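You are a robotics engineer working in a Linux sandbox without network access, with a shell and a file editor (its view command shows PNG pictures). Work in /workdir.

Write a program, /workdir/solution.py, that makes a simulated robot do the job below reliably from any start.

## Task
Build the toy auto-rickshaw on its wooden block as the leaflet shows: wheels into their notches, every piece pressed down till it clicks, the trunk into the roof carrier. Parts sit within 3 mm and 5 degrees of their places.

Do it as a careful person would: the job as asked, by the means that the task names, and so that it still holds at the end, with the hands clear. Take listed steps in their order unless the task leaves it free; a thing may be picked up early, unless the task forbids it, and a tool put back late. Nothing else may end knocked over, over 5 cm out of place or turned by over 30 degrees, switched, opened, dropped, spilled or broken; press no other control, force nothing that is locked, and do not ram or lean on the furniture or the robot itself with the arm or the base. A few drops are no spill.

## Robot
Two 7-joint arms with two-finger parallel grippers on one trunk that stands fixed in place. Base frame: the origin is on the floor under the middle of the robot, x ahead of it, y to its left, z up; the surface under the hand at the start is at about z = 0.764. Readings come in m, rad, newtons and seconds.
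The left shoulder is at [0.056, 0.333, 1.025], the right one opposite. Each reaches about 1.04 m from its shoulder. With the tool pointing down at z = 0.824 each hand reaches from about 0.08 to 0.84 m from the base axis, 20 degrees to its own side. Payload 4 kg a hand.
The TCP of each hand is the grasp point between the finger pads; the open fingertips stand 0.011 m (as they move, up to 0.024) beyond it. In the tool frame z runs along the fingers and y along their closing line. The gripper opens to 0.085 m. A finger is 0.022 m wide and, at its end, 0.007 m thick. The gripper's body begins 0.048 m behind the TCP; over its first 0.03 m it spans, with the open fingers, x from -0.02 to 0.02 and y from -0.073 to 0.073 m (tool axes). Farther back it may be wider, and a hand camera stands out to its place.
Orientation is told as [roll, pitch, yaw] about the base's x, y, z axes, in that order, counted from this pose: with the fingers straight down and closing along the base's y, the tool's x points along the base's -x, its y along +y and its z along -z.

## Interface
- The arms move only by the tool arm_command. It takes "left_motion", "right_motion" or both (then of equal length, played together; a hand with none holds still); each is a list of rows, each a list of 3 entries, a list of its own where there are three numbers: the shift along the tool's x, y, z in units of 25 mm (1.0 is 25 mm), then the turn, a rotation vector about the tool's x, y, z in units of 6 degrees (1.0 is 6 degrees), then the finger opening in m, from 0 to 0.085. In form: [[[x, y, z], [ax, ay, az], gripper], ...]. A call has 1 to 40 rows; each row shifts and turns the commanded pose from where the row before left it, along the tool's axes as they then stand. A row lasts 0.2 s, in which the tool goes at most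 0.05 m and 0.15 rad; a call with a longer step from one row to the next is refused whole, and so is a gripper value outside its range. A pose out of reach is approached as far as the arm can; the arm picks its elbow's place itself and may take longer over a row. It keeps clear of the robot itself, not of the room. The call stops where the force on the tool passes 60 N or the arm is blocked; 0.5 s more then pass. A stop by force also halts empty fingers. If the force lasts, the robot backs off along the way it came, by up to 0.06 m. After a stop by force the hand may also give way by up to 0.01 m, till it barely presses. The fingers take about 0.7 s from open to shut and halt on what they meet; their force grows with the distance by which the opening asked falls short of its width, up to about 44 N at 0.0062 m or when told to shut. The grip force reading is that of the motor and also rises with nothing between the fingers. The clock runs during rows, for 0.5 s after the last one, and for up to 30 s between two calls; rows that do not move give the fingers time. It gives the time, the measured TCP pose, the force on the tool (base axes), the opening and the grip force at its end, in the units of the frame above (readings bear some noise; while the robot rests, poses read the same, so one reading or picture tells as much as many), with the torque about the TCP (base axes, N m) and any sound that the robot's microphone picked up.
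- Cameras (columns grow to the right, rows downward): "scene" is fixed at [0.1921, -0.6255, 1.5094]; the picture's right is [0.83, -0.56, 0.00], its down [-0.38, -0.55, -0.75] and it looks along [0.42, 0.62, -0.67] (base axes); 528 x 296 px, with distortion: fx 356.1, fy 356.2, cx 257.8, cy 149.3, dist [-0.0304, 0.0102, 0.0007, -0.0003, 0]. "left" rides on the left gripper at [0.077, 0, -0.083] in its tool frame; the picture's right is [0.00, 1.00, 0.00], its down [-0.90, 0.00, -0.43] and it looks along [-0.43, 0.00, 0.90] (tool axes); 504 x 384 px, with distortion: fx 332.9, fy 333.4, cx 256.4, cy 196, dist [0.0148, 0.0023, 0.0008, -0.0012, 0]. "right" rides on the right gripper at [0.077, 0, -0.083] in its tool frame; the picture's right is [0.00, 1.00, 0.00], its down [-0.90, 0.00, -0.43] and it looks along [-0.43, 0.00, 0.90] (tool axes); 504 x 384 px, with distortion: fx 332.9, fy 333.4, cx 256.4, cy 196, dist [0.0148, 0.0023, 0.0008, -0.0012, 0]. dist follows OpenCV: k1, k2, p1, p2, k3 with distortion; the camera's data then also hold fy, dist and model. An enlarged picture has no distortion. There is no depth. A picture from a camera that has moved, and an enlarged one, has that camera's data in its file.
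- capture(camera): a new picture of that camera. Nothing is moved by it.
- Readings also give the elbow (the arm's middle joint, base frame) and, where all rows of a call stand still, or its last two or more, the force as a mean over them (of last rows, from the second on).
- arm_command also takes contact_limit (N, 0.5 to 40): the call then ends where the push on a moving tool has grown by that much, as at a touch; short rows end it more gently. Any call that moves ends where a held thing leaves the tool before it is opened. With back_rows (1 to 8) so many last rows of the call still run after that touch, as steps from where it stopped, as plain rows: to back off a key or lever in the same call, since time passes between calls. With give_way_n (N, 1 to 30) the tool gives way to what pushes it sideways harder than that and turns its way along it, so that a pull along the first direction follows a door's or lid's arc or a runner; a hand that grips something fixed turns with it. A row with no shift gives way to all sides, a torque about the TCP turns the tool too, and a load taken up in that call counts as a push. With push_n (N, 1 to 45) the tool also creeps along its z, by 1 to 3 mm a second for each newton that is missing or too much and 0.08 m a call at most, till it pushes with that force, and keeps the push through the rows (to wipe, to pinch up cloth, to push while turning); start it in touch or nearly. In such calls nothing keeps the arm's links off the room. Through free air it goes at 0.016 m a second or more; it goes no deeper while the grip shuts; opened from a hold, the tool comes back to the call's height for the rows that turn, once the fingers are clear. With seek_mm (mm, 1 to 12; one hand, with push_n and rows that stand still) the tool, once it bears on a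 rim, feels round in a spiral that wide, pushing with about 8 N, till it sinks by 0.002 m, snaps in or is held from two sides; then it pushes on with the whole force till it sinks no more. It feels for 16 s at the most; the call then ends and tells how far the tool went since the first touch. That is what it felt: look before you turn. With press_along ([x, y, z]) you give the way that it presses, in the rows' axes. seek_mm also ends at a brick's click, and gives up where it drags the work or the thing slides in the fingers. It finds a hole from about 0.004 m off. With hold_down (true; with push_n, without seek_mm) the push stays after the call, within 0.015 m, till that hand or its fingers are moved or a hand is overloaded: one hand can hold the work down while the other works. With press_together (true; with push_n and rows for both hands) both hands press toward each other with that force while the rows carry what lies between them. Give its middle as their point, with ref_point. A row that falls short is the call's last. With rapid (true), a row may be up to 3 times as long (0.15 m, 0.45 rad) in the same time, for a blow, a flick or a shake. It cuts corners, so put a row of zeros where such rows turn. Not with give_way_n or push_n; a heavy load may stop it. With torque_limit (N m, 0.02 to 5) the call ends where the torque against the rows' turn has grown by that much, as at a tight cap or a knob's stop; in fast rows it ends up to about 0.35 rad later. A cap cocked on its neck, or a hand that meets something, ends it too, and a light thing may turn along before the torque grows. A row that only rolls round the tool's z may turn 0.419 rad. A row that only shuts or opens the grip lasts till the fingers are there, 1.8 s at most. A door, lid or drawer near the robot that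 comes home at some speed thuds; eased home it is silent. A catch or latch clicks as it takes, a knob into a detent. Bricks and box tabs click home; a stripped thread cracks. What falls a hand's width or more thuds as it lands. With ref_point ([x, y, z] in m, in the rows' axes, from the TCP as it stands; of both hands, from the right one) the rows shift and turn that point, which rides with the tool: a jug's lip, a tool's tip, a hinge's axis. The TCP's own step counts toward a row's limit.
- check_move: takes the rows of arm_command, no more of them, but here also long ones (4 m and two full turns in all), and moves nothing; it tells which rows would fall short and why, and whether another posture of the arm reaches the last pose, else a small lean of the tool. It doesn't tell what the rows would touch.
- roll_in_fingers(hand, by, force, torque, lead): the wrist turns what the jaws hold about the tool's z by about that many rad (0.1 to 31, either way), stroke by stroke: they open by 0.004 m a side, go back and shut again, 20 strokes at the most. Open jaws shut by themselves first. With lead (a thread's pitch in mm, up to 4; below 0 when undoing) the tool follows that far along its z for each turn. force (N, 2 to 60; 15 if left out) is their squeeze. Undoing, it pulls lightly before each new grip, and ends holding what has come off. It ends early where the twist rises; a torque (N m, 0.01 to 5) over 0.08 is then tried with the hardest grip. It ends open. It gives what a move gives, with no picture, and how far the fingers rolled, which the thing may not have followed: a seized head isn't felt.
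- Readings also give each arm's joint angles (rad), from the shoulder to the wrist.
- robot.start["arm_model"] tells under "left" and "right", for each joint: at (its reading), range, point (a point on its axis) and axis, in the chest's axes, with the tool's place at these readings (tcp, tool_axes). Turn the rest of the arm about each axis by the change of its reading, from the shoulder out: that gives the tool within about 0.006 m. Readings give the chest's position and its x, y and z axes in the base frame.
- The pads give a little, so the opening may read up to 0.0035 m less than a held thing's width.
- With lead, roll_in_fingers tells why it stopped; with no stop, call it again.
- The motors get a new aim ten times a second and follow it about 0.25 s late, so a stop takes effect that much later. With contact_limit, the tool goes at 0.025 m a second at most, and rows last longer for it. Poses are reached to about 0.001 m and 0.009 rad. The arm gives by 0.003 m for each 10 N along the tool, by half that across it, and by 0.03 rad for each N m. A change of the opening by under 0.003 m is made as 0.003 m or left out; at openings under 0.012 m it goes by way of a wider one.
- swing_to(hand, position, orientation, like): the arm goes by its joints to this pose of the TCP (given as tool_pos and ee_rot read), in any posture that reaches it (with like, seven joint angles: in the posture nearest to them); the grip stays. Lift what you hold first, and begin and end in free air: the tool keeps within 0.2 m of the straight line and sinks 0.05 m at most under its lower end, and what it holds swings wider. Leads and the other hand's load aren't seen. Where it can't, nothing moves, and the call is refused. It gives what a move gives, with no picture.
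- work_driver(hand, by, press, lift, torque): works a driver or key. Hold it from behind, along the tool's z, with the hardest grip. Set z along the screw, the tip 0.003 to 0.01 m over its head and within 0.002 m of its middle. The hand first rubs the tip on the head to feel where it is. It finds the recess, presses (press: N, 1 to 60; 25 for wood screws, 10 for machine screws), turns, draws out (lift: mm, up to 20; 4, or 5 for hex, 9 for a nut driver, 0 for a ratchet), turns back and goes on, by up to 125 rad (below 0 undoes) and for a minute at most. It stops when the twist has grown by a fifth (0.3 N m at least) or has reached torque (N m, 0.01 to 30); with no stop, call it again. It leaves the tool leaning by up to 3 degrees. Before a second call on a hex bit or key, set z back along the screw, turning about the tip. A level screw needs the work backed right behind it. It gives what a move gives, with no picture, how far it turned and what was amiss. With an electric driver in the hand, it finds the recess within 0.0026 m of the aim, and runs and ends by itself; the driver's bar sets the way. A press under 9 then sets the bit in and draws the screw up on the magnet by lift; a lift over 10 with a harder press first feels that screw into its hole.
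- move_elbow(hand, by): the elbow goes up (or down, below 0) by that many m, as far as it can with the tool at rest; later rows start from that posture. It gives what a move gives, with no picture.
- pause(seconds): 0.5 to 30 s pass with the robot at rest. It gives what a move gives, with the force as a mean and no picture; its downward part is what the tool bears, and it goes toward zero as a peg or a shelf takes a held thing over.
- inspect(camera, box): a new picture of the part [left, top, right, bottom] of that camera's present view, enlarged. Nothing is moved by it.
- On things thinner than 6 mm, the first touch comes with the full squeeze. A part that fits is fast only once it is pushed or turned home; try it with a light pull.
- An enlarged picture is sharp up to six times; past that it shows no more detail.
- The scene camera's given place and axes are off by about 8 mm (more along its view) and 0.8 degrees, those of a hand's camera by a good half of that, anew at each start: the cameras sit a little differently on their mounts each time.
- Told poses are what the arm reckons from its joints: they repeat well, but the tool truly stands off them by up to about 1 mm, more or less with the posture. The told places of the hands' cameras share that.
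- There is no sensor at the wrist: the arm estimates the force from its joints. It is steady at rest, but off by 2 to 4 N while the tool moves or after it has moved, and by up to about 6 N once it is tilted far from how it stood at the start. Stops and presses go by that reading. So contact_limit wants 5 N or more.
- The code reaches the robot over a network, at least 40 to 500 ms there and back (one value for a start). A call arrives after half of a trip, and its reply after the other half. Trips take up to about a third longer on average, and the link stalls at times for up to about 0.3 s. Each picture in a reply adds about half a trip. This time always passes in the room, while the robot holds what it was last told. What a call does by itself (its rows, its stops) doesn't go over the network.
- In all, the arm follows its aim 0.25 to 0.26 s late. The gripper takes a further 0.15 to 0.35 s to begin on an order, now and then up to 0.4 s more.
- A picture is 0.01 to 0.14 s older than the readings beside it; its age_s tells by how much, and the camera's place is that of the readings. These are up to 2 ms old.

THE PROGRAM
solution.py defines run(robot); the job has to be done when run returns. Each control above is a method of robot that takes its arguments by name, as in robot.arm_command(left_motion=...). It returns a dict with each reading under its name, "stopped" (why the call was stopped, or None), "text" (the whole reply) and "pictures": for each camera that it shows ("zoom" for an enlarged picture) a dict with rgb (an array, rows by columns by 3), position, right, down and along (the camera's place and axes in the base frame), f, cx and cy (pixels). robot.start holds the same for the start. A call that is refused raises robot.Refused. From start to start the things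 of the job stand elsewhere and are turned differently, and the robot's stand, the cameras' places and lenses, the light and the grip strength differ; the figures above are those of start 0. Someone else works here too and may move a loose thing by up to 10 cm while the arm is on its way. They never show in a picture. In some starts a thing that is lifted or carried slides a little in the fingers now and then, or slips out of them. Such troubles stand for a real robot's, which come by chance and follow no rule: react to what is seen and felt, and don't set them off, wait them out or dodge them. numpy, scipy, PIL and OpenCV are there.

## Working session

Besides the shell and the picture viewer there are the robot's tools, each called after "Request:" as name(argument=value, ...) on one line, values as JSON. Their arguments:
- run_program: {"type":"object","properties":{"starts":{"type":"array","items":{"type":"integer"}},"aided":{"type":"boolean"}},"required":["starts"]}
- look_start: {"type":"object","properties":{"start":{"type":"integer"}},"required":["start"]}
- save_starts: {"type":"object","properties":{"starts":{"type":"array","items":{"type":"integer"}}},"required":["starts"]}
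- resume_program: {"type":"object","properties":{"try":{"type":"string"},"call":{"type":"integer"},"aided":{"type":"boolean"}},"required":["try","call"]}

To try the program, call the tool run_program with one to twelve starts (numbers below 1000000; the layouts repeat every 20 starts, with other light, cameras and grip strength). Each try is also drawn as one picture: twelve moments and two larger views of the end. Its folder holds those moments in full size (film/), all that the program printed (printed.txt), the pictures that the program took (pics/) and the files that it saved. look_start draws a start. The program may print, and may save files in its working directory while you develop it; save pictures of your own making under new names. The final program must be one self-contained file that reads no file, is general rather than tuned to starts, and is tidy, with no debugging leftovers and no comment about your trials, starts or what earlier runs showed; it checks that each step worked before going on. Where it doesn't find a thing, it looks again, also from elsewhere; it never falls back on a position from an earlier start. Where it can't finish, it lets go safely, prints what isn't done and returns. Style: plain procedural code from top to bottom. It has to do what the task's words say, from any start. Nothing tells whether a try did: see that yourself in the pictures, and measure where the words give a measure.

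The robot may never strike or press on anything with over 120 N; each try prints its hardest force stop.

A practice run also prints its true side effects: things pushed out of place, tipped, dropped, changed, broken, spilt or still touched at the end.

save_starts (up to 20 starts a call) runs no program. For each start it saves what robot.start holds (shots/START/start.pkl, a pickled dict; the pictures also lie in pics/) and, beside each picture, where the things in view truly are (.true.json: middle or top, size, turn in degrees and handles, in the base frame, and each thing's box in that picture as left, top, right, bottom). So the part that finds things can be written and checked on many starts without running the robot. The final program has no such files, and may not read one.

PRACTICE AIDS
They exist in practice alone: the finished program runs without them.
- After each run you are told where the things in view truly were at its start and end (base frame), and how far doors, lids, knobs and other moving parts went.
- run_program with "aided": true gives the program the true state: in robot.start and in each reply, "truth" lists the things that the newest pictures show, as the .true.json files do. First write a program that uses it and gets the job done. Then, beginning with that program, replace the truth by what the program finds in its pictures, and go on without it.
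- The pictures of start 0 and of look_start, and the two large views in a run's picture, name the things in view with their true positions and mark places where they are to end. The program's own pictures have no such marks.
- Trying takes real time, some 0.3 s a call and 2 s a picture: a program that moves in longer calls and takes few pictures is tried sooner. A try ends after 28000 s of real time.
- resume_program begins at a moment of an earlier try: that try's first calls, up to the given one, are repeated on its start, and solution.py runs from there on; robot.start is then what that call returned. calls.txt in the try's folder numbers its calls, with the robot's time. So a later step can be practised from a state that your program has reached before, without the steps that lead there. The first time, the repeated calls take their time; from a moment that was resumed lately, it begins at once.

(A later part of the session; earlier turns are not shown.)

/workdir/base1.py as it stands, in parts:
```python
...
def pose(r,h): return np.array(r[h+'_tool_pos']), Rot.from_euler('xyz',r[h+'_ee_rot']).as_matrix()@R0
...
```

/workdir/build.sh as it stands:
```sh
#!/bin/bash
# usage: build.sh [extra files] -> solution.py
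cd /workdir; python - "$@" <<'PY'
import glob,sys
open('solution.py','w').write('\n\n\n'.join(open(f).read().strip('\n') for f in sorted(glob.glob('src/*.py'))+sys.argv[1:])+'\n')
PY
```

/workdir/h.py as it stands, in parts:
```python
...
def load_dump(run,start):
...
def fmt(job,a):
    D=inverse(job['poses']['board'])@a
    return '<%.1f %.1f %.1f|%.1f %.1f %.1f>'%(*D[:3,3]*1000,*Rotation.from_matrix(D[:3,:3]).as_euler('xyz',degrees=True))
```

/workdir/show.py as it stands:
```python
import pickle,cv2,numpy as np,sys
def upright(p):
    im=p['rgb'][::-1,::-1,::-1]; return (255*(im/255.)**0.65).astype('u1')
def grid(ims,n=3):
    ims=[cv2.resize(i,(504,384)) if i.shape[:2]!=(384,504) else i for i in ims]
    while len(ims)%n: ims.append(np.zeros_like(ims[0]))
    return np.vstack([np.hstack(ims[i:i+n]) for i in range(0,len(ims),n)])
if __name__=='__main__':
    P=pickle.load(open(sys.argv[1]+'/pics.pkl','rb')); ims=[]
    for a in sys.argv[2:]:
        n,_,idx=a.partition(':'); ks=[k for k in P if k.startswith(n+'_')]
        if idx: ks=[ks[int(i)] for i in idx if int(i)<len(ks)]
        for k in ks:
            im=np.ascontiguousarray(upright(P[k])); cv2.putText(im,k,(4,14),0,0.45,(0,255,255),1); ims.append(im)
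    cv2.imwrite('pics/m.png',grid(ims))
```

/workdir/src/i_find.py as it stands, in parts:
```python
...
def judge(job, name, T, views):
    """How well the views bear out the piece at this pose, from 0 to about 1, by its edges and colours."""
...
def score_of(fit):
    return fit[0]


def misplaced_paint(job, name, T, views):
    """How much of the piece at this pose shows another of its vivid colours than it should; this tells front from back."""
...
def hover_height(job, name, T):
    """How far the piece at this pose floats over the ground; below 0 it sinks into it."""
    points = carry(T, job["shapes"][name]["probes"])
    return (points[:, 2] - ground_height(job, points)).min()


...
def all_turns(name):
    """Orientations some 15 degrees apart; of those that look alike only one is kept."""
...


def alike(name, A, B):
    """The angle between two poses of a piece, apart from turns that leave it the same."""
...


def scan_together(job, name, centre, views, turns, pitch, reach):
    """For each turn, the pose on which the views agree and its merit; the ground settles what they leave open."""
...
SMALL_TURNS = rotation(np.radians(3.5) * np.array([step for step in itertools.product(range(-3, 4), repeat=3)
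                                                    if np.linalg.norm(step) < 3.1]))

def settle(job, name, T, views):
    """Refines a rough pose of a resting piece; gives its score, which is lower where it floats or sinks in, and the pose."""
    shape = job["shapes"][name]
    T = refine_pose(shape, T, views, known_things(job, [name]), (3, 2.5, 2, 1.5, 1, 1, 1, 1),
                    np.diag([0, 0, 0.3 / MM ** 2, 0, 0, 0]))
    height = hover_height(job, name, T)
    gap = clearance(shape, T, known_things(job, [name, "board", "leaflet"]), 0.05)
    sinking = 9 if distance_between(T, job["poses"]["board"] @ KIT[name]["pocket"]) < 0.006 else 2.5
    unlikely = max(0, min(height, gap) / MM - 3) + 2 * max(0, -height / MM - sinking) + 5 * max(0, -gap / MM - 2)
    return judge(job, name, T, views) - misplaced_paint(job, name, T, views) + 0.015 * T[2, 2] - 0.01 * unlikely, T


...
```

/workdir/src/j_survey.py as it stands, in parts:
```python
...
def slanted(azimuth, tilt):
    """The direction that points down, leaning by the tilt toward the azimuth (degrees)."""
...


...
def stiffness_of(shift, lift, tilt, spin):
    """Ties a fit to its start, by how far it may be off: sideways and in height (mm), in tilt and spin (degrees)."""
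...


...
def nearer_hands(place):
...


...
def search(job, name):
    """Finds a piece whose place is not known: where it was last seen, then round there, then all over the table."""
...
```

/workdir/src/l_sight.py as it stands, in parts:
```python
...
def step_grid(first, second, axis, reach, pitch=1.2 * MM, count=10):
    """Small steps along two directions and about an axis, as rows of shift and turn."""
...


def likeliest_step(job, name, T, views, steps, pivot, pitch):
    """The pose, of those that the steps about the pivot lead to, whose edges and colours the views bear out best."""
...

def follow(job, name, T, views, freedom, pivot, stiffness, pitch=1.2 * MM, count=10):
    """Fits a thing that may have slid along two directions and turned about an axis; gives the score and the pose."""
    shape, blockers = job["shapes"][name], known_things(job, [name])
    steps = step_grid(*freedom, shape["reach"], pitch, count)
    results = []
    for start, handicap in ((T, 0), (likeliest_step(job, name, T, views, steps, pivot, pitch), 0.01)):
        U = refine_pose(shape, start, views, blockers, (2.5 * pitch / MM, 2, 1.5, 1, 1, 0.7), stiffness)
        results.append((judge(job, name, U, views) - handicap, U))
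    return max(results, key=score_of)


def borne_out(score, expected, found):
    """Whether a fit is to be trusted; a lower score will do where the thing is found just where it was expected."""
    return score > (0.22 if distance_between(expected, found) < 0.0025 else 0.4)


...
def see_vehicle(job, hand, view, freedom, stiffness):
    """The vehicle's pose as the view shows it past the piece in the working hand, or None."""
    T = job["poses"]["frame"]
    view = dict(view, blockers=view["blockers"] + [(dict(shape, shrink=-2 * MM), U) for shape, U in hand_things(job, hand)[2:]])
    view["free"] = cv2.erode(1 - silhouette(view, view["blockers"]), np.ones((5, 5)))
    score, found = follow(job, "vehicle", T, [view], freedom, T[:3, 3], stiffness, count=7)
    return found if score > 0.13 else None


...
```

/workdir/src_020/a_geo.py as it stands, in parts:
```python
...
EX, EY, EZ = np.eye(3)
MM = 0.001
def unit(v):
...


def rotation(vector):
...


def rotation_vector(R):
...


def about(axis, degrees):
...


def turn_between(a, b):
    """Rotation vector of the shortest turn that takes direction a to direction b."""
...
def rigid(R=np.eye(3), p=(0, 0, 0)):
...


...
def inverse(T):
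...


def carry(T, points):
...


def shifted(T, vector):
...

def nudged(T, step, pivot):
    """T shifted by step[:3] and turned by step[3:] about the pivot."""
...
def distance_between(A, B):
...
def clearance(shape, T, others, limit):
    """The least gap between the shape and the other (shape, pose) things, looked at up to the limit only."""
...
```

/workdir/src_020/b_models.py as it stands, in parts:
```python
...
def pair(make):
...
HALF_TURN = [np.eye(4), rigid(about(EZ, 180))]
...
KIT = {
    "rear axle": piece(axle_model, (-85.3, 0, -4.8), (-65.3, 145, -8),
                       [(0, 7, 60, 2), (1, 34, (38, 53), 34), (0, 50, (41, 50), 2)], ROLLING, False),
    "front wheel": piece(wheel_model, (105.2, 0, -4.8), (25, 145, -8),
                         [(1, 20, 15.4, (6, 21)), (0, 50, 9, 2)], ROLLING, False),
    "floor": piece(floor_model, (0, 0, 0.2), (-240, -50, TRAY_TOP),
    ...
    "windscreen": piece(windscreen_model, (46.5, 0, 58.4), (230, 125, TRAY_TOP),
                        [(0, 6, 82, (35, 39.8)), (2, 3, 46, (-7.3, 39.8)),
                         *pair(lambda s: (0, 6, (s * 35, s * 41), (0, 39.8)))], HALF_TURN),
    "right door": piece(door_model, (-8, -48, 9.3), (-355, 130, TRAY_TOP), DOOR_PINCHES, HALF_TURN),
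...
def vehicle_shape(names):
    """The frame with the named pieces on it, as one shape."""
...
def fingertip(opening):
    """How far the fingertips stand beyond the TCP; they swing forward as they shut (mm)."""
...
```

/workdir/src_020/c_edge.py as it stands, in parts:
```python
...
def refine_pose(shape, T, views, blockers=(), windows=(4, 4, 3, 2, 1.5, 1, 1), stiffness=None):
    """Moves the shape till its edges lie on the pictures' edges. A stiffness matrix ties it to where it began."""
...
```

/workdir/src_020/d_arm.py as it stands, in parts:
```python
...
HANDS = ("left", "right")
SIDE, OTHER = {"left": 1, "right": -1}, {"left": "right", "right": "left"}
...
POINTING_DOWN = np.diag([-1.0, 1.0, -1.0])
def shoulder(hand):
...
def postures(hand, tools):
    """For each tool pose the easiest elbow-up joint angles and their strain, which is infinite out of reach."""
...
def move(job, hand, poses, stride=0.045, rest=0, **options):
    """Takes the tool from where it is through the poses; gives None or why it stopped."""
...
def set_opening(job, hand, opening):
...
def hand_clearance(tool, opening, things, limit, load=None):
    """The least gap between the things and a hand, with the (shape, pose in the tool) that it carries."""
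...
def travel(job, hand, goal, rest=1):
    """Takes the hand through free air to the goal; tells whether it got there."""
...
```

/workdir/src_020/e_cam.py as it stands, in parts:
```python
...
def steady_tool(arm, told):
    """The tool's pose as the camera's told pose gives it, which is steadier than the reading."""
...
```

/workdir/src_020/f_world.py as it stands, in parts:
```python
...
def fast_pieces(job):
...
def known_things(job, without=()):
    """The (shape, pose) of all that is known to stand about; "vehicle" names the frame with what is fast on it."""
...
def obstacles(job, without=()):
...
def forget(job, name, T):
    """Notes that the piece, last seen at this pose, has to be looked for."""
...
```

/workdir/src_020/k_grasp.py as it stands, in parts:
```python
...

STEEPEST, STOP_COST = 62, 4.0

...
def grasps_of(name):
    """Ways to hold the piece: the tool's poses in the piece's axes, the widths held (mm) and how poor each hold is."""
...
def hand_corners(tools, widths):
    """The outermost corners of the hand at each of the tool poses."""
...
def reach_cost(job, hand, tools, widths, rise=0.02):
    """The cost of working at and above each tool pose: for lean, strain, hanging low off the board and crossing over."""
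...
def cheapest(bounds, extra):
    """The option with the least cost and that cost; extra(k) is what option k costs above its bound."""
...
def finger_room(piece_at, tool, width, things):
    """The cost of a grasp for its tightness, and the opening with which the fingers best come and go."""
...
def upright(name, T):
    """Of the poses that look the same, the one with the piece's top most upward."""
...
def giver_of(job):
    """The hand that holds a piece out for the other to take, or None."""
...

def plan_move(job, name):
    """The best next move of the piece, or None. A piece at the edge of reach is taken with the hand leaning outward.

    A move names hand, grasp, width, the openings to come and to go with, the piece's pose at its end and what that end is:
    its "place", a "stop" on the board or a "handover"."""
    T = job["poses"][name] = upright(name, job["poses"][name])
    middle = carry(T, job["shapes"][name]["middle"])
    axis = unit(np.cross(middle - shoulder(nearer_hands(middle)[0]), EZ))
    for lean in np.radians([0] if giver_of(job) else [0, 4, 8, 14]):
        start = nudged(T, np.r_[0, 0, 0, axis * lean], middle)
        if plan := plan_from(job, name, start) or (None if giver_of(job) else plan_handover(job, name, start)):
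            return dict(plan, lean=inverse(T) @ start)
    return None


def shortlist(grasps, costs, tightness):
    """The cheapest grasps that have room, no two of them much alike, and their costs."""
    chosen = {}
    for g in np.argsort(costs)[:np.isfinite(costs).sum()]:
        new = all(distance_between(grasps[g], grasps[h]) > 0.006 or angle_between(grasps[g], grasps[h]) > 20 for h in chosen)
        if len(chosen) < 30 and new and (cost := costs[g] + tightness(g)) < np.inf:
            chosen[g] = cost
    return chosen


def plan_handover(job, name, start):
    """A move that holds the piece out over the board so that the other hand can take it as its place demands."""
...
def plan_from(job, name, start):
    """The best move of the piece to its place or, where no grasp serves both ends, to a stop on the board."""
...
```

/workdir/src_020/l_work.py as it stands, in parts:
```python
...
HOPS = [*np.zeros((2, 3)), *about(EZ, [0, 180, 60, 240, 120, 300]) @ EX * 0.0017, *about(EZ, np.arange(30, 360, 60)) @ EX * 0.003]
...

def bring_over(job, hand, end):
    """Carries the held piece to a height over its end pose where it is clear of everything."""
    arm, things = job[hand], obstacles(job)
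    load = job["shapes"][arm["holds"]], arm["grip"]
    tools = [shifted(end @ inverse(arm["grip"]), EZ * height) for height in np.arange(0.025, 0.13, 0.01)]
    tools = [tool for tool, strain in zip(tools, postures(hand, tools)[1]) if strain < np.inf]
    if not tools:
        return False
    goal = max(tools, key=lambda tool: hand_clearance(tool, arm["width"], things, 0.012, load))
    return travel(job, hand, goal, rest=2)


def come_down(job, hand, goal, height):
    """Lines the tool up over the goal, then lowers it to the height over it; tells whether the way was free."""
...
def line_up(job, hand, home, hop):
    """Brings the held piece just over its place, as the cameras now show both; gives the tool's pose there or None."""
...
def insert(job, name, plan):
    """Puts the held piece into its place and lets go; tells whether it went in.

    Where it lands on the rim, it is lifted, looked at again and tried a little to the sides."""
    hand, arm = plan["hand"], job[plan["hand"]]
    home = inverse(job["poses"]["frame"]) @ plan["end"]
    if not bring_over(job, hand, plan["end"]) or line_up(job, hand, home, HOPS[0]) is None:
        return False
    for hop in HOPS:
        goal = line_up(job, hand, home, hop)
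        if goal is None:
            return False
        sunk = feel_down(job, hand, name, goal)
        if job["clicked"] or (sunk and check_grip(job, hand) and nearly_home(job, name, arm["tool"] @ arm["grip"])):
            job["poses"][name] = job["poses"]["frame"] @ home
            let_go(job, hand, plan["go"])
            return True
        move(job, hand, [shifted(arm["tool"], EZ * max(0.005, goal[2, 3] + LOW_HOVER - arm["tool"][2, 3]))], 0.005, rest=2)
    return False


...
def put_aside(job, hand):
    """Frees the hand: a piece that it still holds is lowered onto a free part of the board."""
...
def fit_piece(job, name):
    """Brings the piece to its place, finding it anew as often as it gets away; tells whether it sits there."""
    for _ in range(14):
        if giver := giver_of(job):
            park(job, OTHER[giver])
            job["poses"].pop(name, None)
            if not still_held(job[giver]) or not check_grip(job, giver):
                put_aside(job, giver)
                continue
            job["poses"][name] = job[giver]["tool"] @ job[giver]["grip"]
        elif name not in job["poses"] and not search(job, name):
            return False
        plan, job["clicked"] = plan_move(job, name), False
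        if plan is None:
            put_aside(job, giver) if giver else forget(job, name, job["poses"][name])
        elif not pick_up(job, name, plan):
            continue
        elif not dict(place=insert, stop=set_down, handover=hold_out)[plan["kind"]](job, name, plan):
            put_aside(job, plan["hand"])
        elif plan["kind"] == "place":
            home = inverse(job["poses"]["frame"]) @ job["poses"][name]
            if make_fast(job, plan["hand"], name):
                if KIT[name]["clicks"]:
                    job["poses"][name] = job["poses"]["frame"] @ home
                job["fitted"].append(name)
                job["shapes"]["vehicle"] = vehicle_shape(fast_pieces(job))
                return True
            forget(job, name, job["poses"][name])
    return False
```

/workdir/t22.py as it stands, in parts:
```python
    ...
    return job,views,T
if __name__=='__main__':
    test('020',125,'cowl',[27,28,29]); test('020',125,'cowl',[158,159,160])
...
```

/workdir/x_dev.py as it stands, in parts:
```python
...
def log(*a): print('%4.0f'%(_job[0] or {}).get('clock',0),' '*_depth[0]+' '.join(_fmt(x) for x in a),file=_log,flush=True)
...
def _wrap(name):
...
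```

View /workdir/pics/t.png

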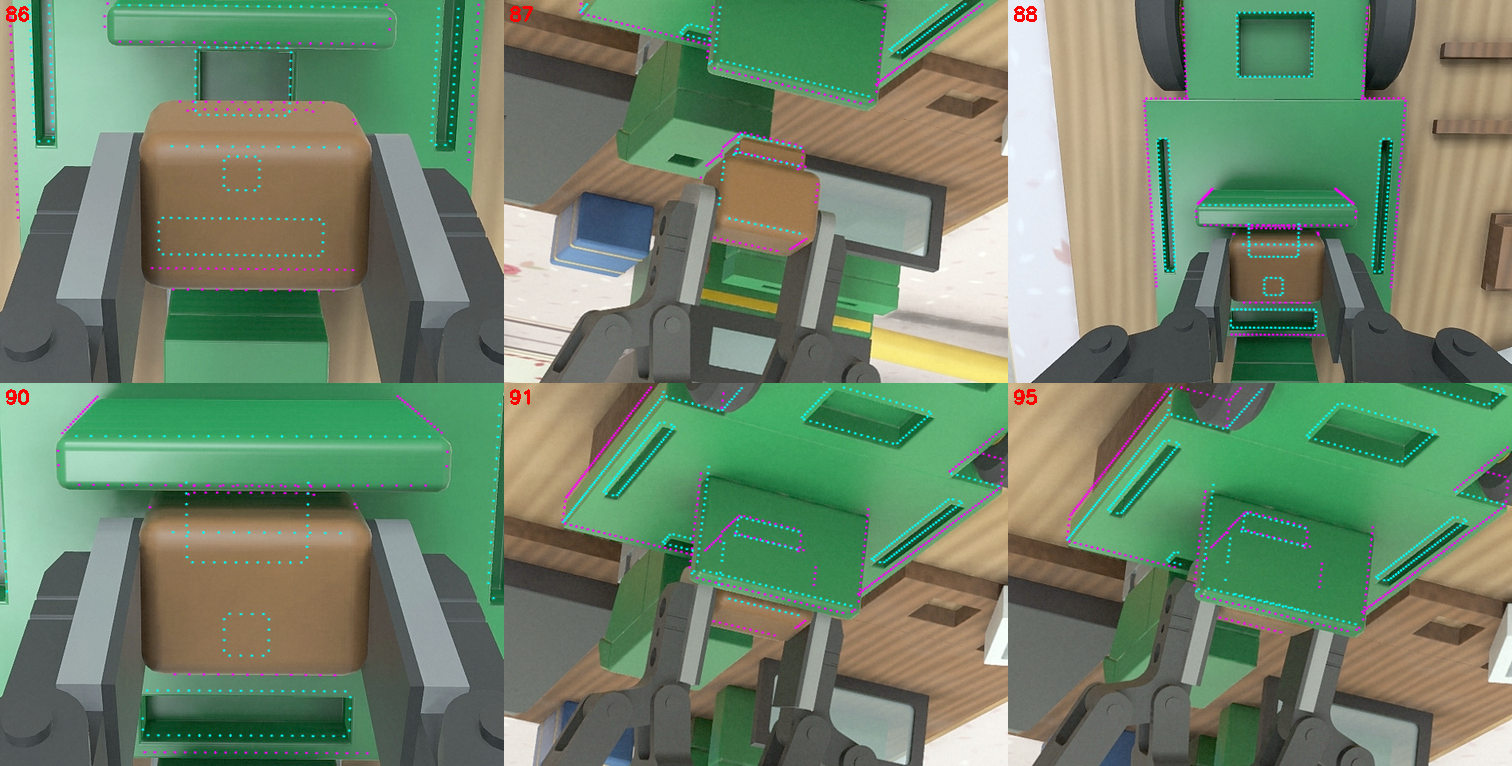

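```bash
cd /workdir && cat > t26.py <<'E'
from h import *
import re,warnings
warnings.filterwarnings('ignore')
def case(job,V,ids):
    vs=[V[i] for i in ids]; v=vs[0]; hand=v['hand']; name=v['holds']
    job['poses']=dict(vs[-1]['poses']); job['fitted']=v['fitted']; job['shapes']['vehicle']=vehicle_shape(fast_pieces(job))
    arm=job[hand]; arm.update(tool=steady_tool(arm,v['told']),grip=v['grip'],holds=name,width=v['width']); job[OTHER[hand]].update(holds=None)
    if len(vs)>1:
        o=V[ids[0]-1]; found=see_vehicle(job,hand,o,o['T'][:3,:3].T*[[1],[1],[0]],stiffness_of(0.7,0.7,0.01,0.02))
        if found is not None: vs[1]=dict(vs[1],T=job['poses']['frame']@inverse(found)@vs[1]['T'])
    return hand,name,vs
def d(A,B):
    D=inverse(A)@B; return '(%.1f %.1f %.1f|%.0f %.0f %.0f)'%(*D[:3,3]*1000,*np.degrees(rotation_vector(D[:3,:3])))
def cases(run,starts,least=2.0):
  for st in starts:
    job,V=load_dump(run,st); done=set()
    for l in open(f'runs/{run}_start{st}/log.txt'):
        m=re.search(r'check_grip v(\d+)(?: v(\d+))? (\S+) \(([^)]*)\)',l)
        if not m or m[1] in done: continue
        a=np.array(m[4].replace('|',' ').split(),float)
        if np.linalg.norm(a[:3])<least and np.linalg.norm(a[3:])<1.5*least: continue
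        done.add(m[1]); ids=[int(x) for x in m.groups()[:2] if x]
        yield (job,st,ids,*case(job,V,ids))
if __name__=='__main__':
  for job,st,ids,hand,name,views in cases('020',map(int,sys.argv[1:])):
        arm=job[hand]; T,R=arm['tool']@arm['grip'],np.kron(np.eye(2),arm['tool'][:3,:3]); sh=job['shapes'][name]
        K=R@np.diag(8/np.r_[np.full(3,MM),np.radians([0.7,1.5,0.7])]**2)@R.T
        out=['%.2f'%judge(job,name,T,views)]
        for S in (T,likeliest_step(job,name,T,views,step_grid(*arm['tool'][:3,[0,2,1]].T,sh['reach']),arm['tool'][:3,3],1.2*MM)):
            U=refine_pose(sh,S,views,known_things(job,[name]),(3,2,1.5,1,1,0.7),K); out.append('%.2f%s'%(judge(job,name,U,views),d(T,U)))
        print(st,name[:9],ids[0],*out,flush=True)
E
export OMP_NUM_THREADS=1; python t26.py 120 121 122 123 > a.txt & python t26.py 124 125 126 128 > b.txt; wait; cat a.txt b.txt
```

```text
120 front whe 59 0.50 0.50(0.1 0.1 0.2|-0 0 0) 0.57(5.0 0.0 -1.3|-0 -17 0)
120 mudguard 85 0.49 0.50(0.1 0.1 -0.2|0 -1 0) 0.55(5.0 -0.9 -3.2|0 -1 -0)
120 headlamp 142 0.56 0.61(-0.1 -0.1 -0.5|0 -0 -0) 0.62(-1.2 -0.2 -1.4|0 3 -0)
120 headlamp 150 0.54 0.54(0.0 0.1 0.2|0 -0 0) 0.60(1.6 0.0 0.9|-0 -5 -0)
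120 rear shel 168 0.37 0.63(0.8 -0.1 -2.6|1 -1 0) 0.63(0.6 -0.2 -2.6|1 -0 0)
120 cowl 190 0.50 0.80(-1.8 1.1 -0.8|0 0 -1) 0.80(-1.9 1.1 -0.8|0 0 -1)
120 cowl 195 0.61 0.76(-0.4 -0.9 -1.4|0 1 0) 0.79(-0.3 -1.0 -1.8|-0 0 0)
120 right doo 229 0.43 0.45(0.6 0.2 0.7|0 0 -0) 0.53(5.2 -0.2 0.1|-0 -1 -0)
120 right doo 233 0.40 0.42(-1.1 -0.0 0.3|0 1 0) 0.43(-1.3 0.1 1.5|0 1 0)
121 rear axle 38 0.53 0.64(0.3 -0.4 -0.6|0 0 0) 0.64(0.4 -0.3 -0.6|0 8 0)
121 front whe 63 0.47 0.47(-0.5 0.1 -0.0|0 -0 0) 0.49(-1.0 0.0 -0.6|-0 12 0)
121 mudguard 81 0.42 0.45(0.4 0.3 0.4|0 -0 -0) 0.64(-1.6 0.6 -2.5|0 9 -0)
121 driver se 95 0.37 0.46(-0.3 -0.2 -0.6|0 -0 0) 0.67(-2.8 0.2 -2.8|0 -5 -0)
121 driver se 99 0.58 0.52(-0.5 0.1 -0.1|0 1 0) 0.65(11.0 0.1 -2.1|0 -24 -0)
121 rear shel 159 0.26 0.31(0.4 1.0 -0.6|0 -0 0) 0.60(1.1 -0.0 -5.8|0 -1 0)
122 mudguard 76 0.46 0.66(-1.5 1.2 0.1|0 0 -3) 0.67(-1.6 1.3 0.2|0 0 -3)
122 handlebar 145 0.48 0.48(-0.2 -0.1 -0.0|-0 -0 -0) 0.74(-0.1 -0.1 -5.5|-1 -0 -0)
123 headlamp 125 0.46 0.53(-0.4 0.1 -0.9|0 -0 0) 0.63(-0.3 0.2 -2.0|0 -2 -0)
123 right doo 208 0.35 0.36(-0.5 0.4 0.1|0 -0 0) 0.36(-0.5 0.4 0.1|0 -0 0)
123 right doo 212 0.28 0.33(0.0 0.4 0.7|0 -0 0) 0.34(13.3 0.6 4.5|0 -1 0)
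123 right doo 216 0.27 0.30(0.2 -0.4 -0.7|-0 -0 -0) 0.34(12.0 -0.5 2.8|-0 1 -0)
123 right doo 224 0.53 0.57(0.3 0.1 -0.1|-0 0 -0) 0.59(0.5 0.0 3.3|-0 -2 -1)
123 right doo 232 0.44 0.41(-0.1 0.3 0.6|0 0 0) 0.44(21.3 0.1 -12.3|0 -14 0)
123 right doo 236 0.38 0.36(-0.1 0.2 0.1|0 0 -0) 0.40(6.8 0.0 -5.5|0 -4 0)
123 right doo 244 0.57 0.62(1.3 0.5 -0.6|0 0 0) 0.65(3.6 -0.2 1.0|-0 -1 -0)
124 driver se 90 0.64 0.71(-0.4 -0.2 0.7|0 0 -0) 0.78(8.7 -0.0 -1.2|-0 -22 -0)
124 driver se 94 0.60 0.62(-0.0 0.0 -0.2|-0 0 -0) 0.74(4.7 -0.0 -7.3|0 -7 -0)
124 driver se 98 0.62 0.64(-0.2 0.0 0.2|0 0 -0) 0.73(-2.2 0.0 6.6|-0 3 -0)
124 driver se 102 0.61 0.67(0.3 -0.0 0.3|-0 -1 0) 0.71(1.7 0.0 -4.6|0 -2 -0)
125 cowl 164 0.45 0.46(0.2 0.1 0.2|0 0 -0) 0.55(3.2 1.3 0.0|0 0 6)
126 driver se 126 0.46 0.56(-0.6 0.1 0.1|0 1 -0) 0.81(3.2 0.0 -1.6|0 -11 -0)
126 handlebar 177 0.42 0.46(-0.4 -0.3 0.1|0 -0 -0) 0.83(0.0 -0.8 -7.2|-0 -0 0)
126 rear shel 186 0.25 0.30(0.4 0.6 -1.1|0 -0 0) 0.57(0.4 0.1 -6.2|0 -0 0)
128 rear axle 46 0.42 0.47(0.1 -0.0 -1.2|-0 0 0) 0.69(0.3 0.0 -3.6|0 8 0)
128 driver se 108 0.47 0.52(0.5 0.2 0.2|0 0 0) 0.57(-4.2 -0.0 -1.6|0 10 -0)
128 driver se 112 0.28 0.33(0.0 -0.1 0.4|0 -0 -0) 0.38(10.1 -0.1 6.3|-0 -3 0)
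128 driver se 116 0.22 0.30(0.0 0.1 0.8|-0 -0 -0) 0.33(3.6 -0.1 0.9|-0 -0 0)
128 right doo 213 0.39 0.43(0.3 0.1 -0.7|0 0 -1) 0.51(2.0 0.2 -11.5|-0 -0 0)
128 left door 232 0.47 0.61(-0.7 0.8 0.0|0 -0 1) 0.73(0.9 1.6 0.9|-0 0 0)
```

```bash
cd /workdir && python - <<'E'
p='src/i_find.py'; s=open(p).read()
old=s[s.index('def settle'):]
new='''def settle(job, name, T, views, pitch):
    """Refines a rough pose of a resting piece; gives its score, which is lower where it floats or sinks in, and the pose."""
    shape = job["shapes"][name]
    near, merit = scan_together(job, name, carry(T, shape["middle"]), views, SMALL_TURNS @ T[:3, :3], pitch, 6)
    T = refine_pose(shape, near[merit.argmax()], views, known_things(job, [name]), (3, 2.5, 2, 1.5, 1, 1, 1, 1),
                    np.diag([0, 0, 0.3 / MM ** 2, 0, 0, 0]))
    height = hover_height(job, name, T)
    gap = clearance(shape, T, known_things(job, [name, "board", "leaflet"]), 0.05)
    sinking = 9 if distance_between(T, job["poses"]["board"] @ KIT[name]["pocket"]) < 0.006 else 2.5
    unlikely = max(0, min(height, gap) / MM - 3) + 2 * max(0, -height / MM - sinking) + 5 * max(0, -gap / MM - 2)
    return judge(job, name, T, views) - misplaced_paint(job, name, T, views) + 0.015 * T[2, 2] - 0.01 * unlikely, T


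def fit_anywise(job, name, centre, views, tries=6):
    """The score and the likeliest pose of the piece near the centre, in any orientation.

    The best find is also tried standing square on the ground, and back to front."""
    shape, turns = job["shapes"][name], all_turns(name)
    pitch = np.clip(shape["reach"] / 16, 1.2 * MM, 5 * MM)
    poses, merit = scan_together(job, name, centre, views, turns, pitch, 7 if len(turns) > 500 else 18)
    tried = []
    for T in poses[np.argsort(-merit)[:200]]:
        if len(tried) < tries and all(alike(name, T, U) >= 20 for U in tried):
            tried.append(T)
    best = max((settle(job, name, T, views, pitch / 2) for T in tried), key=score_of)
    up = best[1][2, :3]
    for turn in (turn_between(np.sign(up) * (np.abs(up) == np.abs(up).max()), up), EZ * np.pi):
        T = best[1] @ nudged(np.eye(4), np.r_[0, 0, 0, turn], shape["middle"])
        best = max(best, settle(job, name, T, views, pitch / 2), key=score_of)
    return best
'''
s=s.replace(old,new); open(p,'w').write(s)

p='src/l_sight.py'; s=open(p).read()
old=s[s.index('def follow'):s.index('def borne_out')]
new='''def follow(job, name, T, views, freedom, pivot, stiffness, pitch=1.2 * MM, count=10):
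    """Fits a thing that may have slid along two directions and turned about an axis; gives the score and the pose.

    The farther it would have gone, the more clearly the pictures have to speak for that."""
    shape, blockers = job["shapes"][name], known_things(job, [name])
    leap = likeliest_step(job, name, T, views, step_grid(*freedom, shape["reach"], pitch, count), pivot, pitch)
    near, far = (refine_pose(shape, start, views, blockers, (2.5 * pitch / MM, 2, 1.5, 1, 1, 0.7), stiffness) for start in (T, leap))
    stayed, went = ((judge(job, name, U, views), U) for U in (near, far))
    way = np.linalg.norm(carry(far, shape["hull"]) - carry(near, shape["hull"]), axis=1).mean()
    return went if score_of(went) > score_of(stayed) + min(0.14, 0.025 * way / MM) else stayed


'''
s=s.replace(old,new)
s=s.replace("return found if score > 0.13 else None","return found if borne_out(score, T, found) else None")
open(p,'w').write(s)

p='src/k_grasp.py'; s=open(p).read()
s+='''

def pick_cost(job, name, T):
    """The cost of the easiest grasp of the piece at this pose."""
    grasps, widths, poorness = grasps_of(name)
    piece_at, things = (job["shapes"][name], T), obstacles(job, [name])
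    bounds = poorness + np.min([reach_cost(job, hand, T @ grasps, widths) for hand in HANDS], 0)
    return cheapest(bounds, lambda g: finger_room(piece_at, T @ grasps[g], widths[g], things)[0])[1]


def shove_stroke(job, name, contact, direction):
    """The hand and the first and last tool pose with which shut fingers push the piece at the contact, or None."""
    shape, T, things = job["shapes"][name], job["poses"][name], obstacles(job, [name])
    hand, bottom = nearer_hands(contact)[0], carry(T, shape["hull"])[:, 2].min()
    outward, heading = (np.degrees(np.arctan2(v[1], v[0])) for v in (contact - shoulder(hand), direction))
    for height, tilt, spin in itertools.product((3 * MM, 11 * MM), (0, 15, 30), (90, 270, 0, 180)):
        R = rotation(turn_between(-EZ, slanted(outward, tilt))) @ about(EZ, heading + spin) @ POINTING_DOWN
        tool = rigid(R, contact - R[:, 2] * fingertip(0) * MM)
        tool[2, 3] += bottom + height - hand_corners(tool[None], np.zeros(1))[..., 2].min()
        line = [shifted(tool, direction * k * 3 * MM) for k in range(-14, 15)]
        touch = next((k for k, U in enumerate(line) if hand_clearance(U, 0, [(shape, T)], MM) < 0), 0)
        stroke = line[touch - 3:touch + int(SHOVE / (3 * MM))]
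        if 3 <= touch < 16 and np.isfinite(postures(hand, [*stroke, shifted(stroke[0], EZ * 0.04)])[1]).all() and all(
                hand_clearance(U, 0, things, 2 * MM) >= 2 * MM for U in stroke):
            return hand, stroke[0], stroke[-1]
    return None


def plan_shove(job, name):
    """For a piece that no hand can take: the push after which it should be easiest to take, or None."""
    shape, T, board = job["shapes"][name], job["poses"][name], job["poses"]["board"]
    points, middle = carry(T, shape["probes"]), carry(T, shape["middle"])
    goal, others = carry(board, job["shapes"]["board"]["middle"]), known_things(job, [name, "board"])
    options = []
    for direction, share in itertools.product(about(EZ, np.arange(0, 360, 30)) @ EX, (-0.6, 0, 0.6)):
        across = (points - middle) @ np.cross(EZ, direction)
        lever, gyration = share * np.abs(across).max(), shape["reach"] / 2
        ahead = ((points - middle) @ direction)[np.abs(across - lever) < 0.01].min(initial=0)
        step = np.r_[direction * gyration ** 2, -EZ * lever] * SHOVE / (gyration ** 2 + lever ** 2)
        end = nudged(T, step, middle)
        if hover_height(job, name, end) > -5 * MM and clearance(shape, end, others, MM) > 0:
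            cost = min(12, pick_cost(job, name, end)) + 20 * np.linalg.norm(middle + step[:3] - goal)
            options.append((cost, middle + direction * ahead + np.cross(EZ, direction) * lever, direction))
    strokes = (shove_stroke(job, name, contact, direction) for _, contact, direction in sorted(options, key=score_of))
    return next(filter(None, strokes), None)
'''
s=s.replace("STEEPEST, STOP_COST = 62, 4.0","STEEPEST, STOP_COST, SHOVE = 62, 4.0, 0.03")
open(p,'w').write(s)

p='src/l_work.py'; s=open(p).read()
s=s.replace('''def bring_over(job''','''def shove(job, name):
    """Pushes a piece that no hand can take a little way with shut fingers; it then has to be looked at anew."""
    if plan := plan_shove(job, name):
        hand, first, last = plan
        set_opening(job, hand, 0)
        if travel(job, hand, shifted(first, EZ * 0.04), rest=2):
            if come_down(job, hand, first, 0):
                move(job, hand, [last], 0.004, rest=2, contact_limit=8)
            tool = shifted(job[hand]["tool"], 0.15 * (first - last)[:3, 3])
            move(job, hand, [tool, shifted(tool, EZ * 0.04)], 0.01, rest=1)
    forget(job, name, job["poses"][name])


def bring_over(job''',1)
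s=s.replace('put_aside(job, giver) if giver else forget(job, name, job["poses"][name])','put_aside(job, giver) if giver else shove(job, name)')
old=s[s.index('    if not bring_over(job, hand, plan["end"]) or line_up'):s.index('        goal = line_up(job, hand, home, hop)')]
s=s.replace(old,'''    for k, hop in enumerate(HOPS):
        if k % 3 == 0 and (not bring_over(job, hand, job["poses"]["frame"] @ home) or line_up(job, hand, home, hop) is None):
            return False
''')
open(p,'w').write(s)
E
cat > t27.py <<'E'
from h import *
import warnings; warnings.filterwarnings('ignore')
job,V=load_dump('020',126); job['poses']=dict(V[203]['poses']); job['fitted']=V[203]['fitted']
for h in HANDS: job[h]['holds']=None
T0=job['poses']['board']@rigid(Rotation.from_euler('xyz',(2.5,-78.1,87.3),degrees=True).as_matrix(),np.array([337.3,248.9,-33.4])*MM)
print(job['poses']['board'][:3,3],carry(T0,job['shapes']['cowl']['middle']))
job['poses']['cowl']=T0
_s=shove_stroke
def shove_stroke(job,name,c,d):
    r=_s(job,name,c,d); print(' try',(c-carry(T0,job['shapes']['cowl']['middle']))/MM,d,r is not None); return r
_p=pick_cost
def pick_cost(job,name,T):
    r=_p(job,name,T); print('   ',fmt(job,T),'%.2f'%r); return r
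t=time.time(); h,a,b=plan_shove(job,'cowl'); print(h,fmt(job,a),fmt(job,b),a[:3,2],time.time()-t)
E
OMP_NUM_THREADS=1 python t27.py; cat t21.py
```

```text
[ 0.54 -0.09  0.81] [ 0.77 -0.43  0.78]
right <401.4 222.0 -11.8|177.0 -14.7 90.0> <365.4 222.2 -11.8|177.0 -14.7 90.0> [ 0.25 -0.05 -0.97] 1.1597800254821777
# planner chains from every resting pose.  usage: t21.py seed part(0/1) [names]
from h import *
from t14 import show
seed=int(sys.argv[1]); rng=np.random.default_rng(seed)
job,V=load_dump('019',(107,109,113,114)[seed%4]); B=levelled(job['poses']['board']); L=job['poses']['leaflet']; F=levelled(job['poses']['frame'])
ORDER=list(itertools.chain(*STEPS))
for k,name in enumerate(ORDER):
    if (sys.argv[3:] and not any(a in name for a in sys.argv[3:])) or (sys.argv[2]!='a' and k%2!=int(sys.argv[2])): continue
    sh=job['shapes'][name]; rests=[r for r,_ in rests_of(name)]
    if name=='front wheel': rests.append(rigid(about(EX,90-27),EZ*0.0185))
    for rest in rests:
        job['poses']=dict(board=B,frame=F,leaflet=L)|{n:F@KIT[n]['place'] for n in ORDER[:k]}|{n:B@KIT[n]['pocket'] for n in ORDER[k+1:]}
        for _ in range(3000):
            p=carry(B,np.array([rng.uniform(-.4,.4),rng.uniform(-.2,.2),0])); p[2]=ground_height(job,p[None])[0]
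            T=rigid(about(EZ,rng.uniform(0,360)),p)@rest
            g=ground_height(job,carry(T,sh['hull']))
            if np.ptp(g)<1e-4 and abs(g[0]-p[2])<1e-4 and clearance(sh,T,known_things(job,['board']),0.01)>0.005: break
        job['poses'][name]=T; out=[]; t=time.time()
        for leg in range(5):
            p=plan_move(job,name); out.append(show(job,name,p).split('<')[0].replace('come','c').replace('go','g').replace('tilt ','t') if p else 'NONE')
            for h in HANDS: job[h]['holds']=None
            if not p or p['kind']=='place': break
            job['poses'][name]=p['end']
            if p['kind']=='handover': job[p['hand']].update(holds=name,tool=p['end']@p['grasp'],width=p['width'])
        for h in HANDS: job[h]['holds']=None
        ok=p and p['kind']=='place'
        print('ok ' if ok else 'BAD',name,np.round(rest[2,:3],1),np.round((inverse(B)@T)[:2,3]*1000),'|'.join(out) if not ok or 'handover' in ' '.join(out) else len(out),'%.0fs'%(time.time()-t),flush=True)
```

```bash
cd /workdir && sed -i 's/^t=time.time(); h,a,b=/import h as H; H.pick_cost=pick_cost; H.shove_stroke=shove_stroke\nt=time.time(); h,a,b=/' t27.py && OMP_NUM_THREADS=1 python t27.py
```

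```text
[ 0.54 -0.09  0.81] [ 0.77 -0.43  0.78]
    <337.5 278.9 -33.4|2.5 -78.1 87.3> inf
    <322.5 275.0 -33.4|2.5 -78.1 87.3> inf
    <311.4 264.1 -33.4|2.5 -78.1 87.3> inf
    <307.3 249.1 -33.4|2.5 -78.1 87.3> inf
    <367.3 248.7 -33.4|2.5 -78.1 87.3> inf
    <363.4 263.7 -33.4|2.5 -78.1 87.3> inf
    <352.5 274.8 -33.4|2.5 -78.1 87.3> inf
 try [  0.   -41.41   0.  ] [0. 1. 0.] True
right <401.4 222.0 -11.8|177.0 -14.7 90.0> <365.4 222.2 -11.8|177.0 -14.7 90.0> [ 0.25 -0.05 -0.97] 1.221069574356079
```

```bash
cd /workdir && python - <<'E'
p='src/i_find.py'; s=open(p).read()
old=s[s.index('    up = best[1][2, :3]'):]
s=s.replace(old,'''    best = max(best, settle(job, name, squared(shape, best[1]), views, pitch / 2), key=score_of)
    reverse = nudged(np.eye(4), np.r_[0, 0, 0, EZ * np.pi], shape["middle"])
    return max(best, settle(job, name, best[1] @ reverse, views, pitch / 2), key=score_of)
''')
s=s.replace('''def settle(job''','''def squared(shape, T):
    """The pose tipped about the shape's middle till the axis that is nearest to upright stands upright."""
    up = T[2, :3]
    axis = np.sign(up) * np.eye(3)[np.abs(up).argmax()]
    return T @ nudged(np.eye(4), np.r_[0, 0, 0, turn_between(axis, up)], shape["middle"])


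def settle(job''',1)
open(p,'w').write(s)
p='src/k_grasp.py'; s=open(p).read()
old=s[s.index('def plan_move'):s.index('def shortlist')]
s=s.replace(old,'''def leanings(job, name, T):
    """The piece's pose, then that pose tipped more and more as a hand at the edge of reach has to lean outward."""
    middle = carry(T, job["shapes"][name]["middle"])
    axis = unit(np.cross(middle - shoulder(nearer_hands(middle)[0]), EZ))
    return [nudged(T, np.r_[0, 0, 0, axis * lean], middle) for lean in np.radians([0, 4, 8, 14])]


def plan_move(job, name):
    """The best next move of the piece, or None.

    A move names hand, grasp, width, the openings to come and to go with, the piece's pose at its end and what that end is:
    its "place", a "stop" on the board or a "handover"."""
    T = job["poses"][name] = upright(name, job["poses"][name])
    for start in [T] if giver_of(job) else leanings(job, name, T):
        if plan := plan_from(job, name, start) or (None if giver_of(job) else plan_handover(job, name, start)):
            return dict(plan, lean=inverse(T) @ start)
    return None


''')
old=s[s.index('def plan_shove'):]
s=s.replace(old,'''def plan_shove(job, name):
    """For a piece that no hand can take: the push after which it should be easiest to take, or None.

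    The piece is expected to slide and turn as flat things do, and to go farther where a corner of it is held back."""
    shape, T, others = job["shapes"][name], job["poses"][name], known_things(job, [name, "board"])
    points, middle, flat = carry(T, shape["probes"]), carry(T, shape["middle"]), squared(shape, T)
    flat[2, 3] += points[:, 2].min() - carry(flat, shape["probes"])[:, 2].min()
    goal, gyration = carry(job["poses"]["board"], job["shapes"]["board"]["middle"]), shape["reach"] / 2
    options = []
    for direction, share in itertools.product(about(EZ, np.arange(0, 360, 30)) @ EX, (-0.6, 0, 0.6)):
        side = np.cross(EZ, direction)
        lever = share * np.abs((points - middle) @ side).max()
        rear = ((points - middle) @ direction)[np.abs((points - middle) @ side - lever) < 0.01].min(initial=0)
        step = np.r_[direction * gyration ** 2, -EZ * lever] * SHOVE / (gyration ** 2 + lever ** 2)
        for farther in (0, 0.01, 0.02) if share else (0,):
            end = shifted(nudged(flat, step, middle), direction * farther)
            if hover_height(job, name, end) > -2 * MM and clearance(shape, end, others, MM) > 0:
                cost = min(pick_cost(job, name, U) + k for k, U in enumerate(leanings(job, name, end)))
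                cost = min(cost, 15) + 20 * np.linalg.norm(carry(end, shape["middle"]) - goal)
                options.append((cost, middle + direction * rear + side * lever, direction))
                break
    strokes = (shove_stroke(job, name, contact, direction) for _, contact, direction in sorted(options, key=score_of))
    return next(filter(None, strokes), None)
''')
s=s.replace('''(2, 3, 46, (-7.3, 39.8)),''','''XX''')
open(p,'w').write(s)
p='src/b_models.py'; s=open(p).read()
s=s.replace('''                         *pair(lambda s: (0, 6, (s * 35, s * 41), (0, 39.8)))], HALF_TURN),''','''                         *pair(lambda s: (0, 6, (s * 35, s * 41), (0, 39.8))),
                         *pair(lambda s: (2, 6, (s * 30, s * 41), (0, 39.8)))], HALF_TURN),''')
open(p,'w').write(s)
E
sed -i "s/print('   ',fmt(job,T),'%.2f'%r)/(r<99 and print('   ',fmt(job,T),'%.2f'%r))/" t27.py
export OMP_NUM_THREADS=1; python t27.py | awk 'NR<14 || /try|right/' & (timeout 500 python t21.py 0 a winds 2>&1 | grep -v -i -e gimbal -e return > b.txt); wait; cat b.txt
```

```text
[ 0.54 -0.09  0.81] [ 0.77 -0.43  0.78]
    <326.0 281.2 -33.1|123.3 -90.0 0.0> 1.20
    <326.0 281.2 -32.0|-138.6 -86.0 -98.0> 1.66
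    <326.0 281.1 -30.9|-138.6 -82.0 -98.0> 2.16
    <326.0 280.8 -29.3|-138.6 -76.0 -98.0> 2.35
    <337.5 279.4 -31.7|-172.1 -86.0 -98.1> 2.70
    <337.5 279.2 -30.2|-172.1 -82.0 -98.1> 2.25
    <337.4 278.9 -28.1|-172.1 -76.0 -98.1> 3.25
    <349.1 281.1 -33.1|56.3 -90.0 0.0> 1.78
    <349.0 281.1 -31.8|154.3 -86.0 -98.0> 1.76
    <349.0 281.0 -30.5|154.3 -82.0 -98.0> 2.35
    <349.0 280.6 -28.6|154.3 -76.0 -98.0> 2.77
    <310.0 274.2 -33.1|122.8 -90.0 0.0> 0.96
 try [-24.82 -49.68   0.  ] [0.87 0.5  0.  ] False
 try [-33.8   15.83   0.  ] [0.87 0.5  0.  ] False
 try [-33.74 -15.85   0.  ] [ 0.87 -0.5   0.  ] False
 try [-29.32 -25.28   0.  ] [1. 0. 0.] False
 try [-29.42  25.28   0.  ] [1. 0. 0.] False
 try [-33.5  -19.34   0.  ] [0.87 0.5  0.  ] False
 try [-29.37   0.     0.  ] [1. 0. 0.] False
 try [-33.56  19.37   0.  ] [ 0.87 -0.5   0.  ] False
 try [-25.5  -44.16   0.  ] [0.5  0.87 0.  ] False
 try [-25.51  44.18   0.  ] [ 0.5  -0.87  0.  ] False
ok  windscreen [1. 0. 0.] [347. 142.] r w40 c52 g0 t15>43 tip(2 40 20) handover|l w6 c18 g18 t43>15 tip(0 2 31)  7s
ok  windscreen [-0.  0. -1.] [ 286. -186.] l w6 c18 g0 t60>53 tip(0 -29 13) handover|r w6 c18 g18 t37>30 tip(0 5 29)  3sTraceback (most recent call last):
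  File "/workdir/t27.py", line 15, in <module>
    t=time.time(); h,a,b=plan_shove(job,'cowl'); print(h,fmt(job,a),fmt(job,b),a[:3,2],time.time()-t)
                   ^^^^^
TypeError: cannot unpack non-iterable NoneType object
```

```bash
cd /workdir && sed -i 's/itertools.product((3 \* MM, 11 \* MM), (0, 15, 30)/itertools.product((3 * MM, 11 * MM, 19 * MM), (0, 15, 30)/' src/k_grasp.py && OMP_NUM_THREADS=1 python t27.py | awk '/try|right/'; cat res.sh x_res.py; grep -n "== cowl" runs/020_start126/log.txt
```

```text
 try [-24.82 -49.68   0.  ] [0.87 0.5  0.  ] True
right <395.7 187.8 1.6|180.0 0.0 29.6> <377.9 219.1 1.6|180.0 0.0 29.6> [ 0.  0. -1.] 5.691179275512695
#!/bin/bash
# usage: res.sh run_start piece until [extra.py] -> builds a resume program, prints the call number
echo "RES=('$1','${2// /_}'); UNTIL='$3'" > x_cfg.py; ./build.sh x_dev.py x_cfg.py x_res.py $4; grep "== $2" runs/$1/log.txt
def run(robot):
    job=pickle.load(open('/workdir/runs/%s/ck_%s.pkl'%RES,'rb')); base=pickle.load(open('/workdir/runs/%s/base.pkl'%RES[0],'rb'))
    job.update(robot=robot,survey=[],shapes={name: shape_of(entry["model"]) for name, entry in KIT.items()})
    job["shapes"].update(frame=shape_of(frame_model), board=shape_of(board_model, 4.0), leaflet=shape_of(leaflet_model, 6.0),vehicle=vehicle_shape(fast_pieces(job)))
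    for h in HANDS: job[h]['evidence']=base[h].astype(np.float32)
    _job[0]=job
    try:
        if 'before' in globals(): before(job)
        for name in itertools.chain(*STEPS):
            if not fit_piece(job,name) or name==UNTIL: break
    except Exception: log('CRASH'); traceback.print_exc(file=_log); _log.flush()
    log('END fitted',len(job['fitted'])); dump(job)
190:1089 == cowl call 489 frame [542 -95.3 805]
```

```bash
cd /workdir && cat >> x_dev.py <<'E'

@_wrap('plan_shove')
def _(f,job,name):
    r=f(job,name); log('SHOVE',r); return r
E
./res.sh 020_start126 cowl cowl
```

```text
1089 == cowl call 489 frame [542 -95.3 805]
```

Request:
resume_program(try="020_start126", call=489)

```text
start 126: the program ran to its end; ended at 1322 s after 90 calls; force stops 0; side effects: none; picture: runs/021_start126/film.png
truly, at the start (base frame, m): rear axle middle [0.685, -0.029, 0.797], turned -90.0 degrees; front wheel middle [0.63, -0.114, 0.797], turned 44.0 degrees; toy trunk middle [0.568, -0.521, 0.782], turned -180.0 degrees; toy floor middle [0.49, 0.18, 0.798], turned -90.0 degrees; front mudguard middle [0.671, 0.049, 0.793], turned 165.0 degrees; toy headlamp middle [0.605, 0.089, 0.789], turned -90.0 degrees; passenger seat middle [0.605, 0.282, 0.804], turned -90.0 degrees; driver seat middle [0.653, 0.347, 0.78], turned 90.0 degrees; toy handlebar middle [0.605, 0.145, 0.806], turned -90.0 degrees; front cowl middle [0.77, -0.431, 0.777], turned 0.0 degrees; toy windscreen middle [0.665, -0.325, 0.796], turned -90.0 degrees; rear shell middle [0.665, -0.459, 0.821], turned -90.0 degrees; grille door middle [0.71, 0.26, 0.817], turned -90.0 degrees; grille door middle [0.67, 0.26, 0.817], turned -90.0 degrees; toy canopy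 middle [0.483, -0.386, 0.792], turned -15.0 degrees; roof carrier middle [0.621, -0.236, 0.783], turned -91.0 degrees
truly, at the end (base frame, m): rear axle middle [0.541, -0.01, 0.8], turned 90.0 degrees; front wheel middle [0.542, -0.201, 0.8], turned -90.0 degrees; toy trunk middle [0.568, -0.522, 0.782], turned 180.0 degrees; toy floor middle [0.541, -0.061, 0.824], turned -90.0 degrees; front mudguard middle [0.542, -0.192, 0.82], turned -90.0 degrees; toy headlamp middle [0.542, -0.194, 0.85], turned -90.0 degrees; passenger seat middle [0.541, -0.018, 0.84], turned -90.0 degrees; driver seat middle [0.542, -0.103, 0.824], turned -90.0 degrees; toy handlebar middle [0.542, -0.126, 0.841], turned 90.0 degrees; front cowl middle [0.542, -0.142, 0.836], turned -90.0 degrees; toy windscreen middle [0.666, -0.325, 0.796], turned -90.0 degrees; rear shell middle [0.541, -0.004, 0.856], turned -90.0 degrees; grille door middle [0.711, 0.26, 0.817], turned -90.0 degrees; grille door middle [0.671, 0.26, 0.817], turned -90.0 degrees; toy canopy middle [0.483, -0.386, 0.792], turned -15.0 degrees; roof carrier middle [0.622, -0.236, 0.783], turned -91.0 degrees
```

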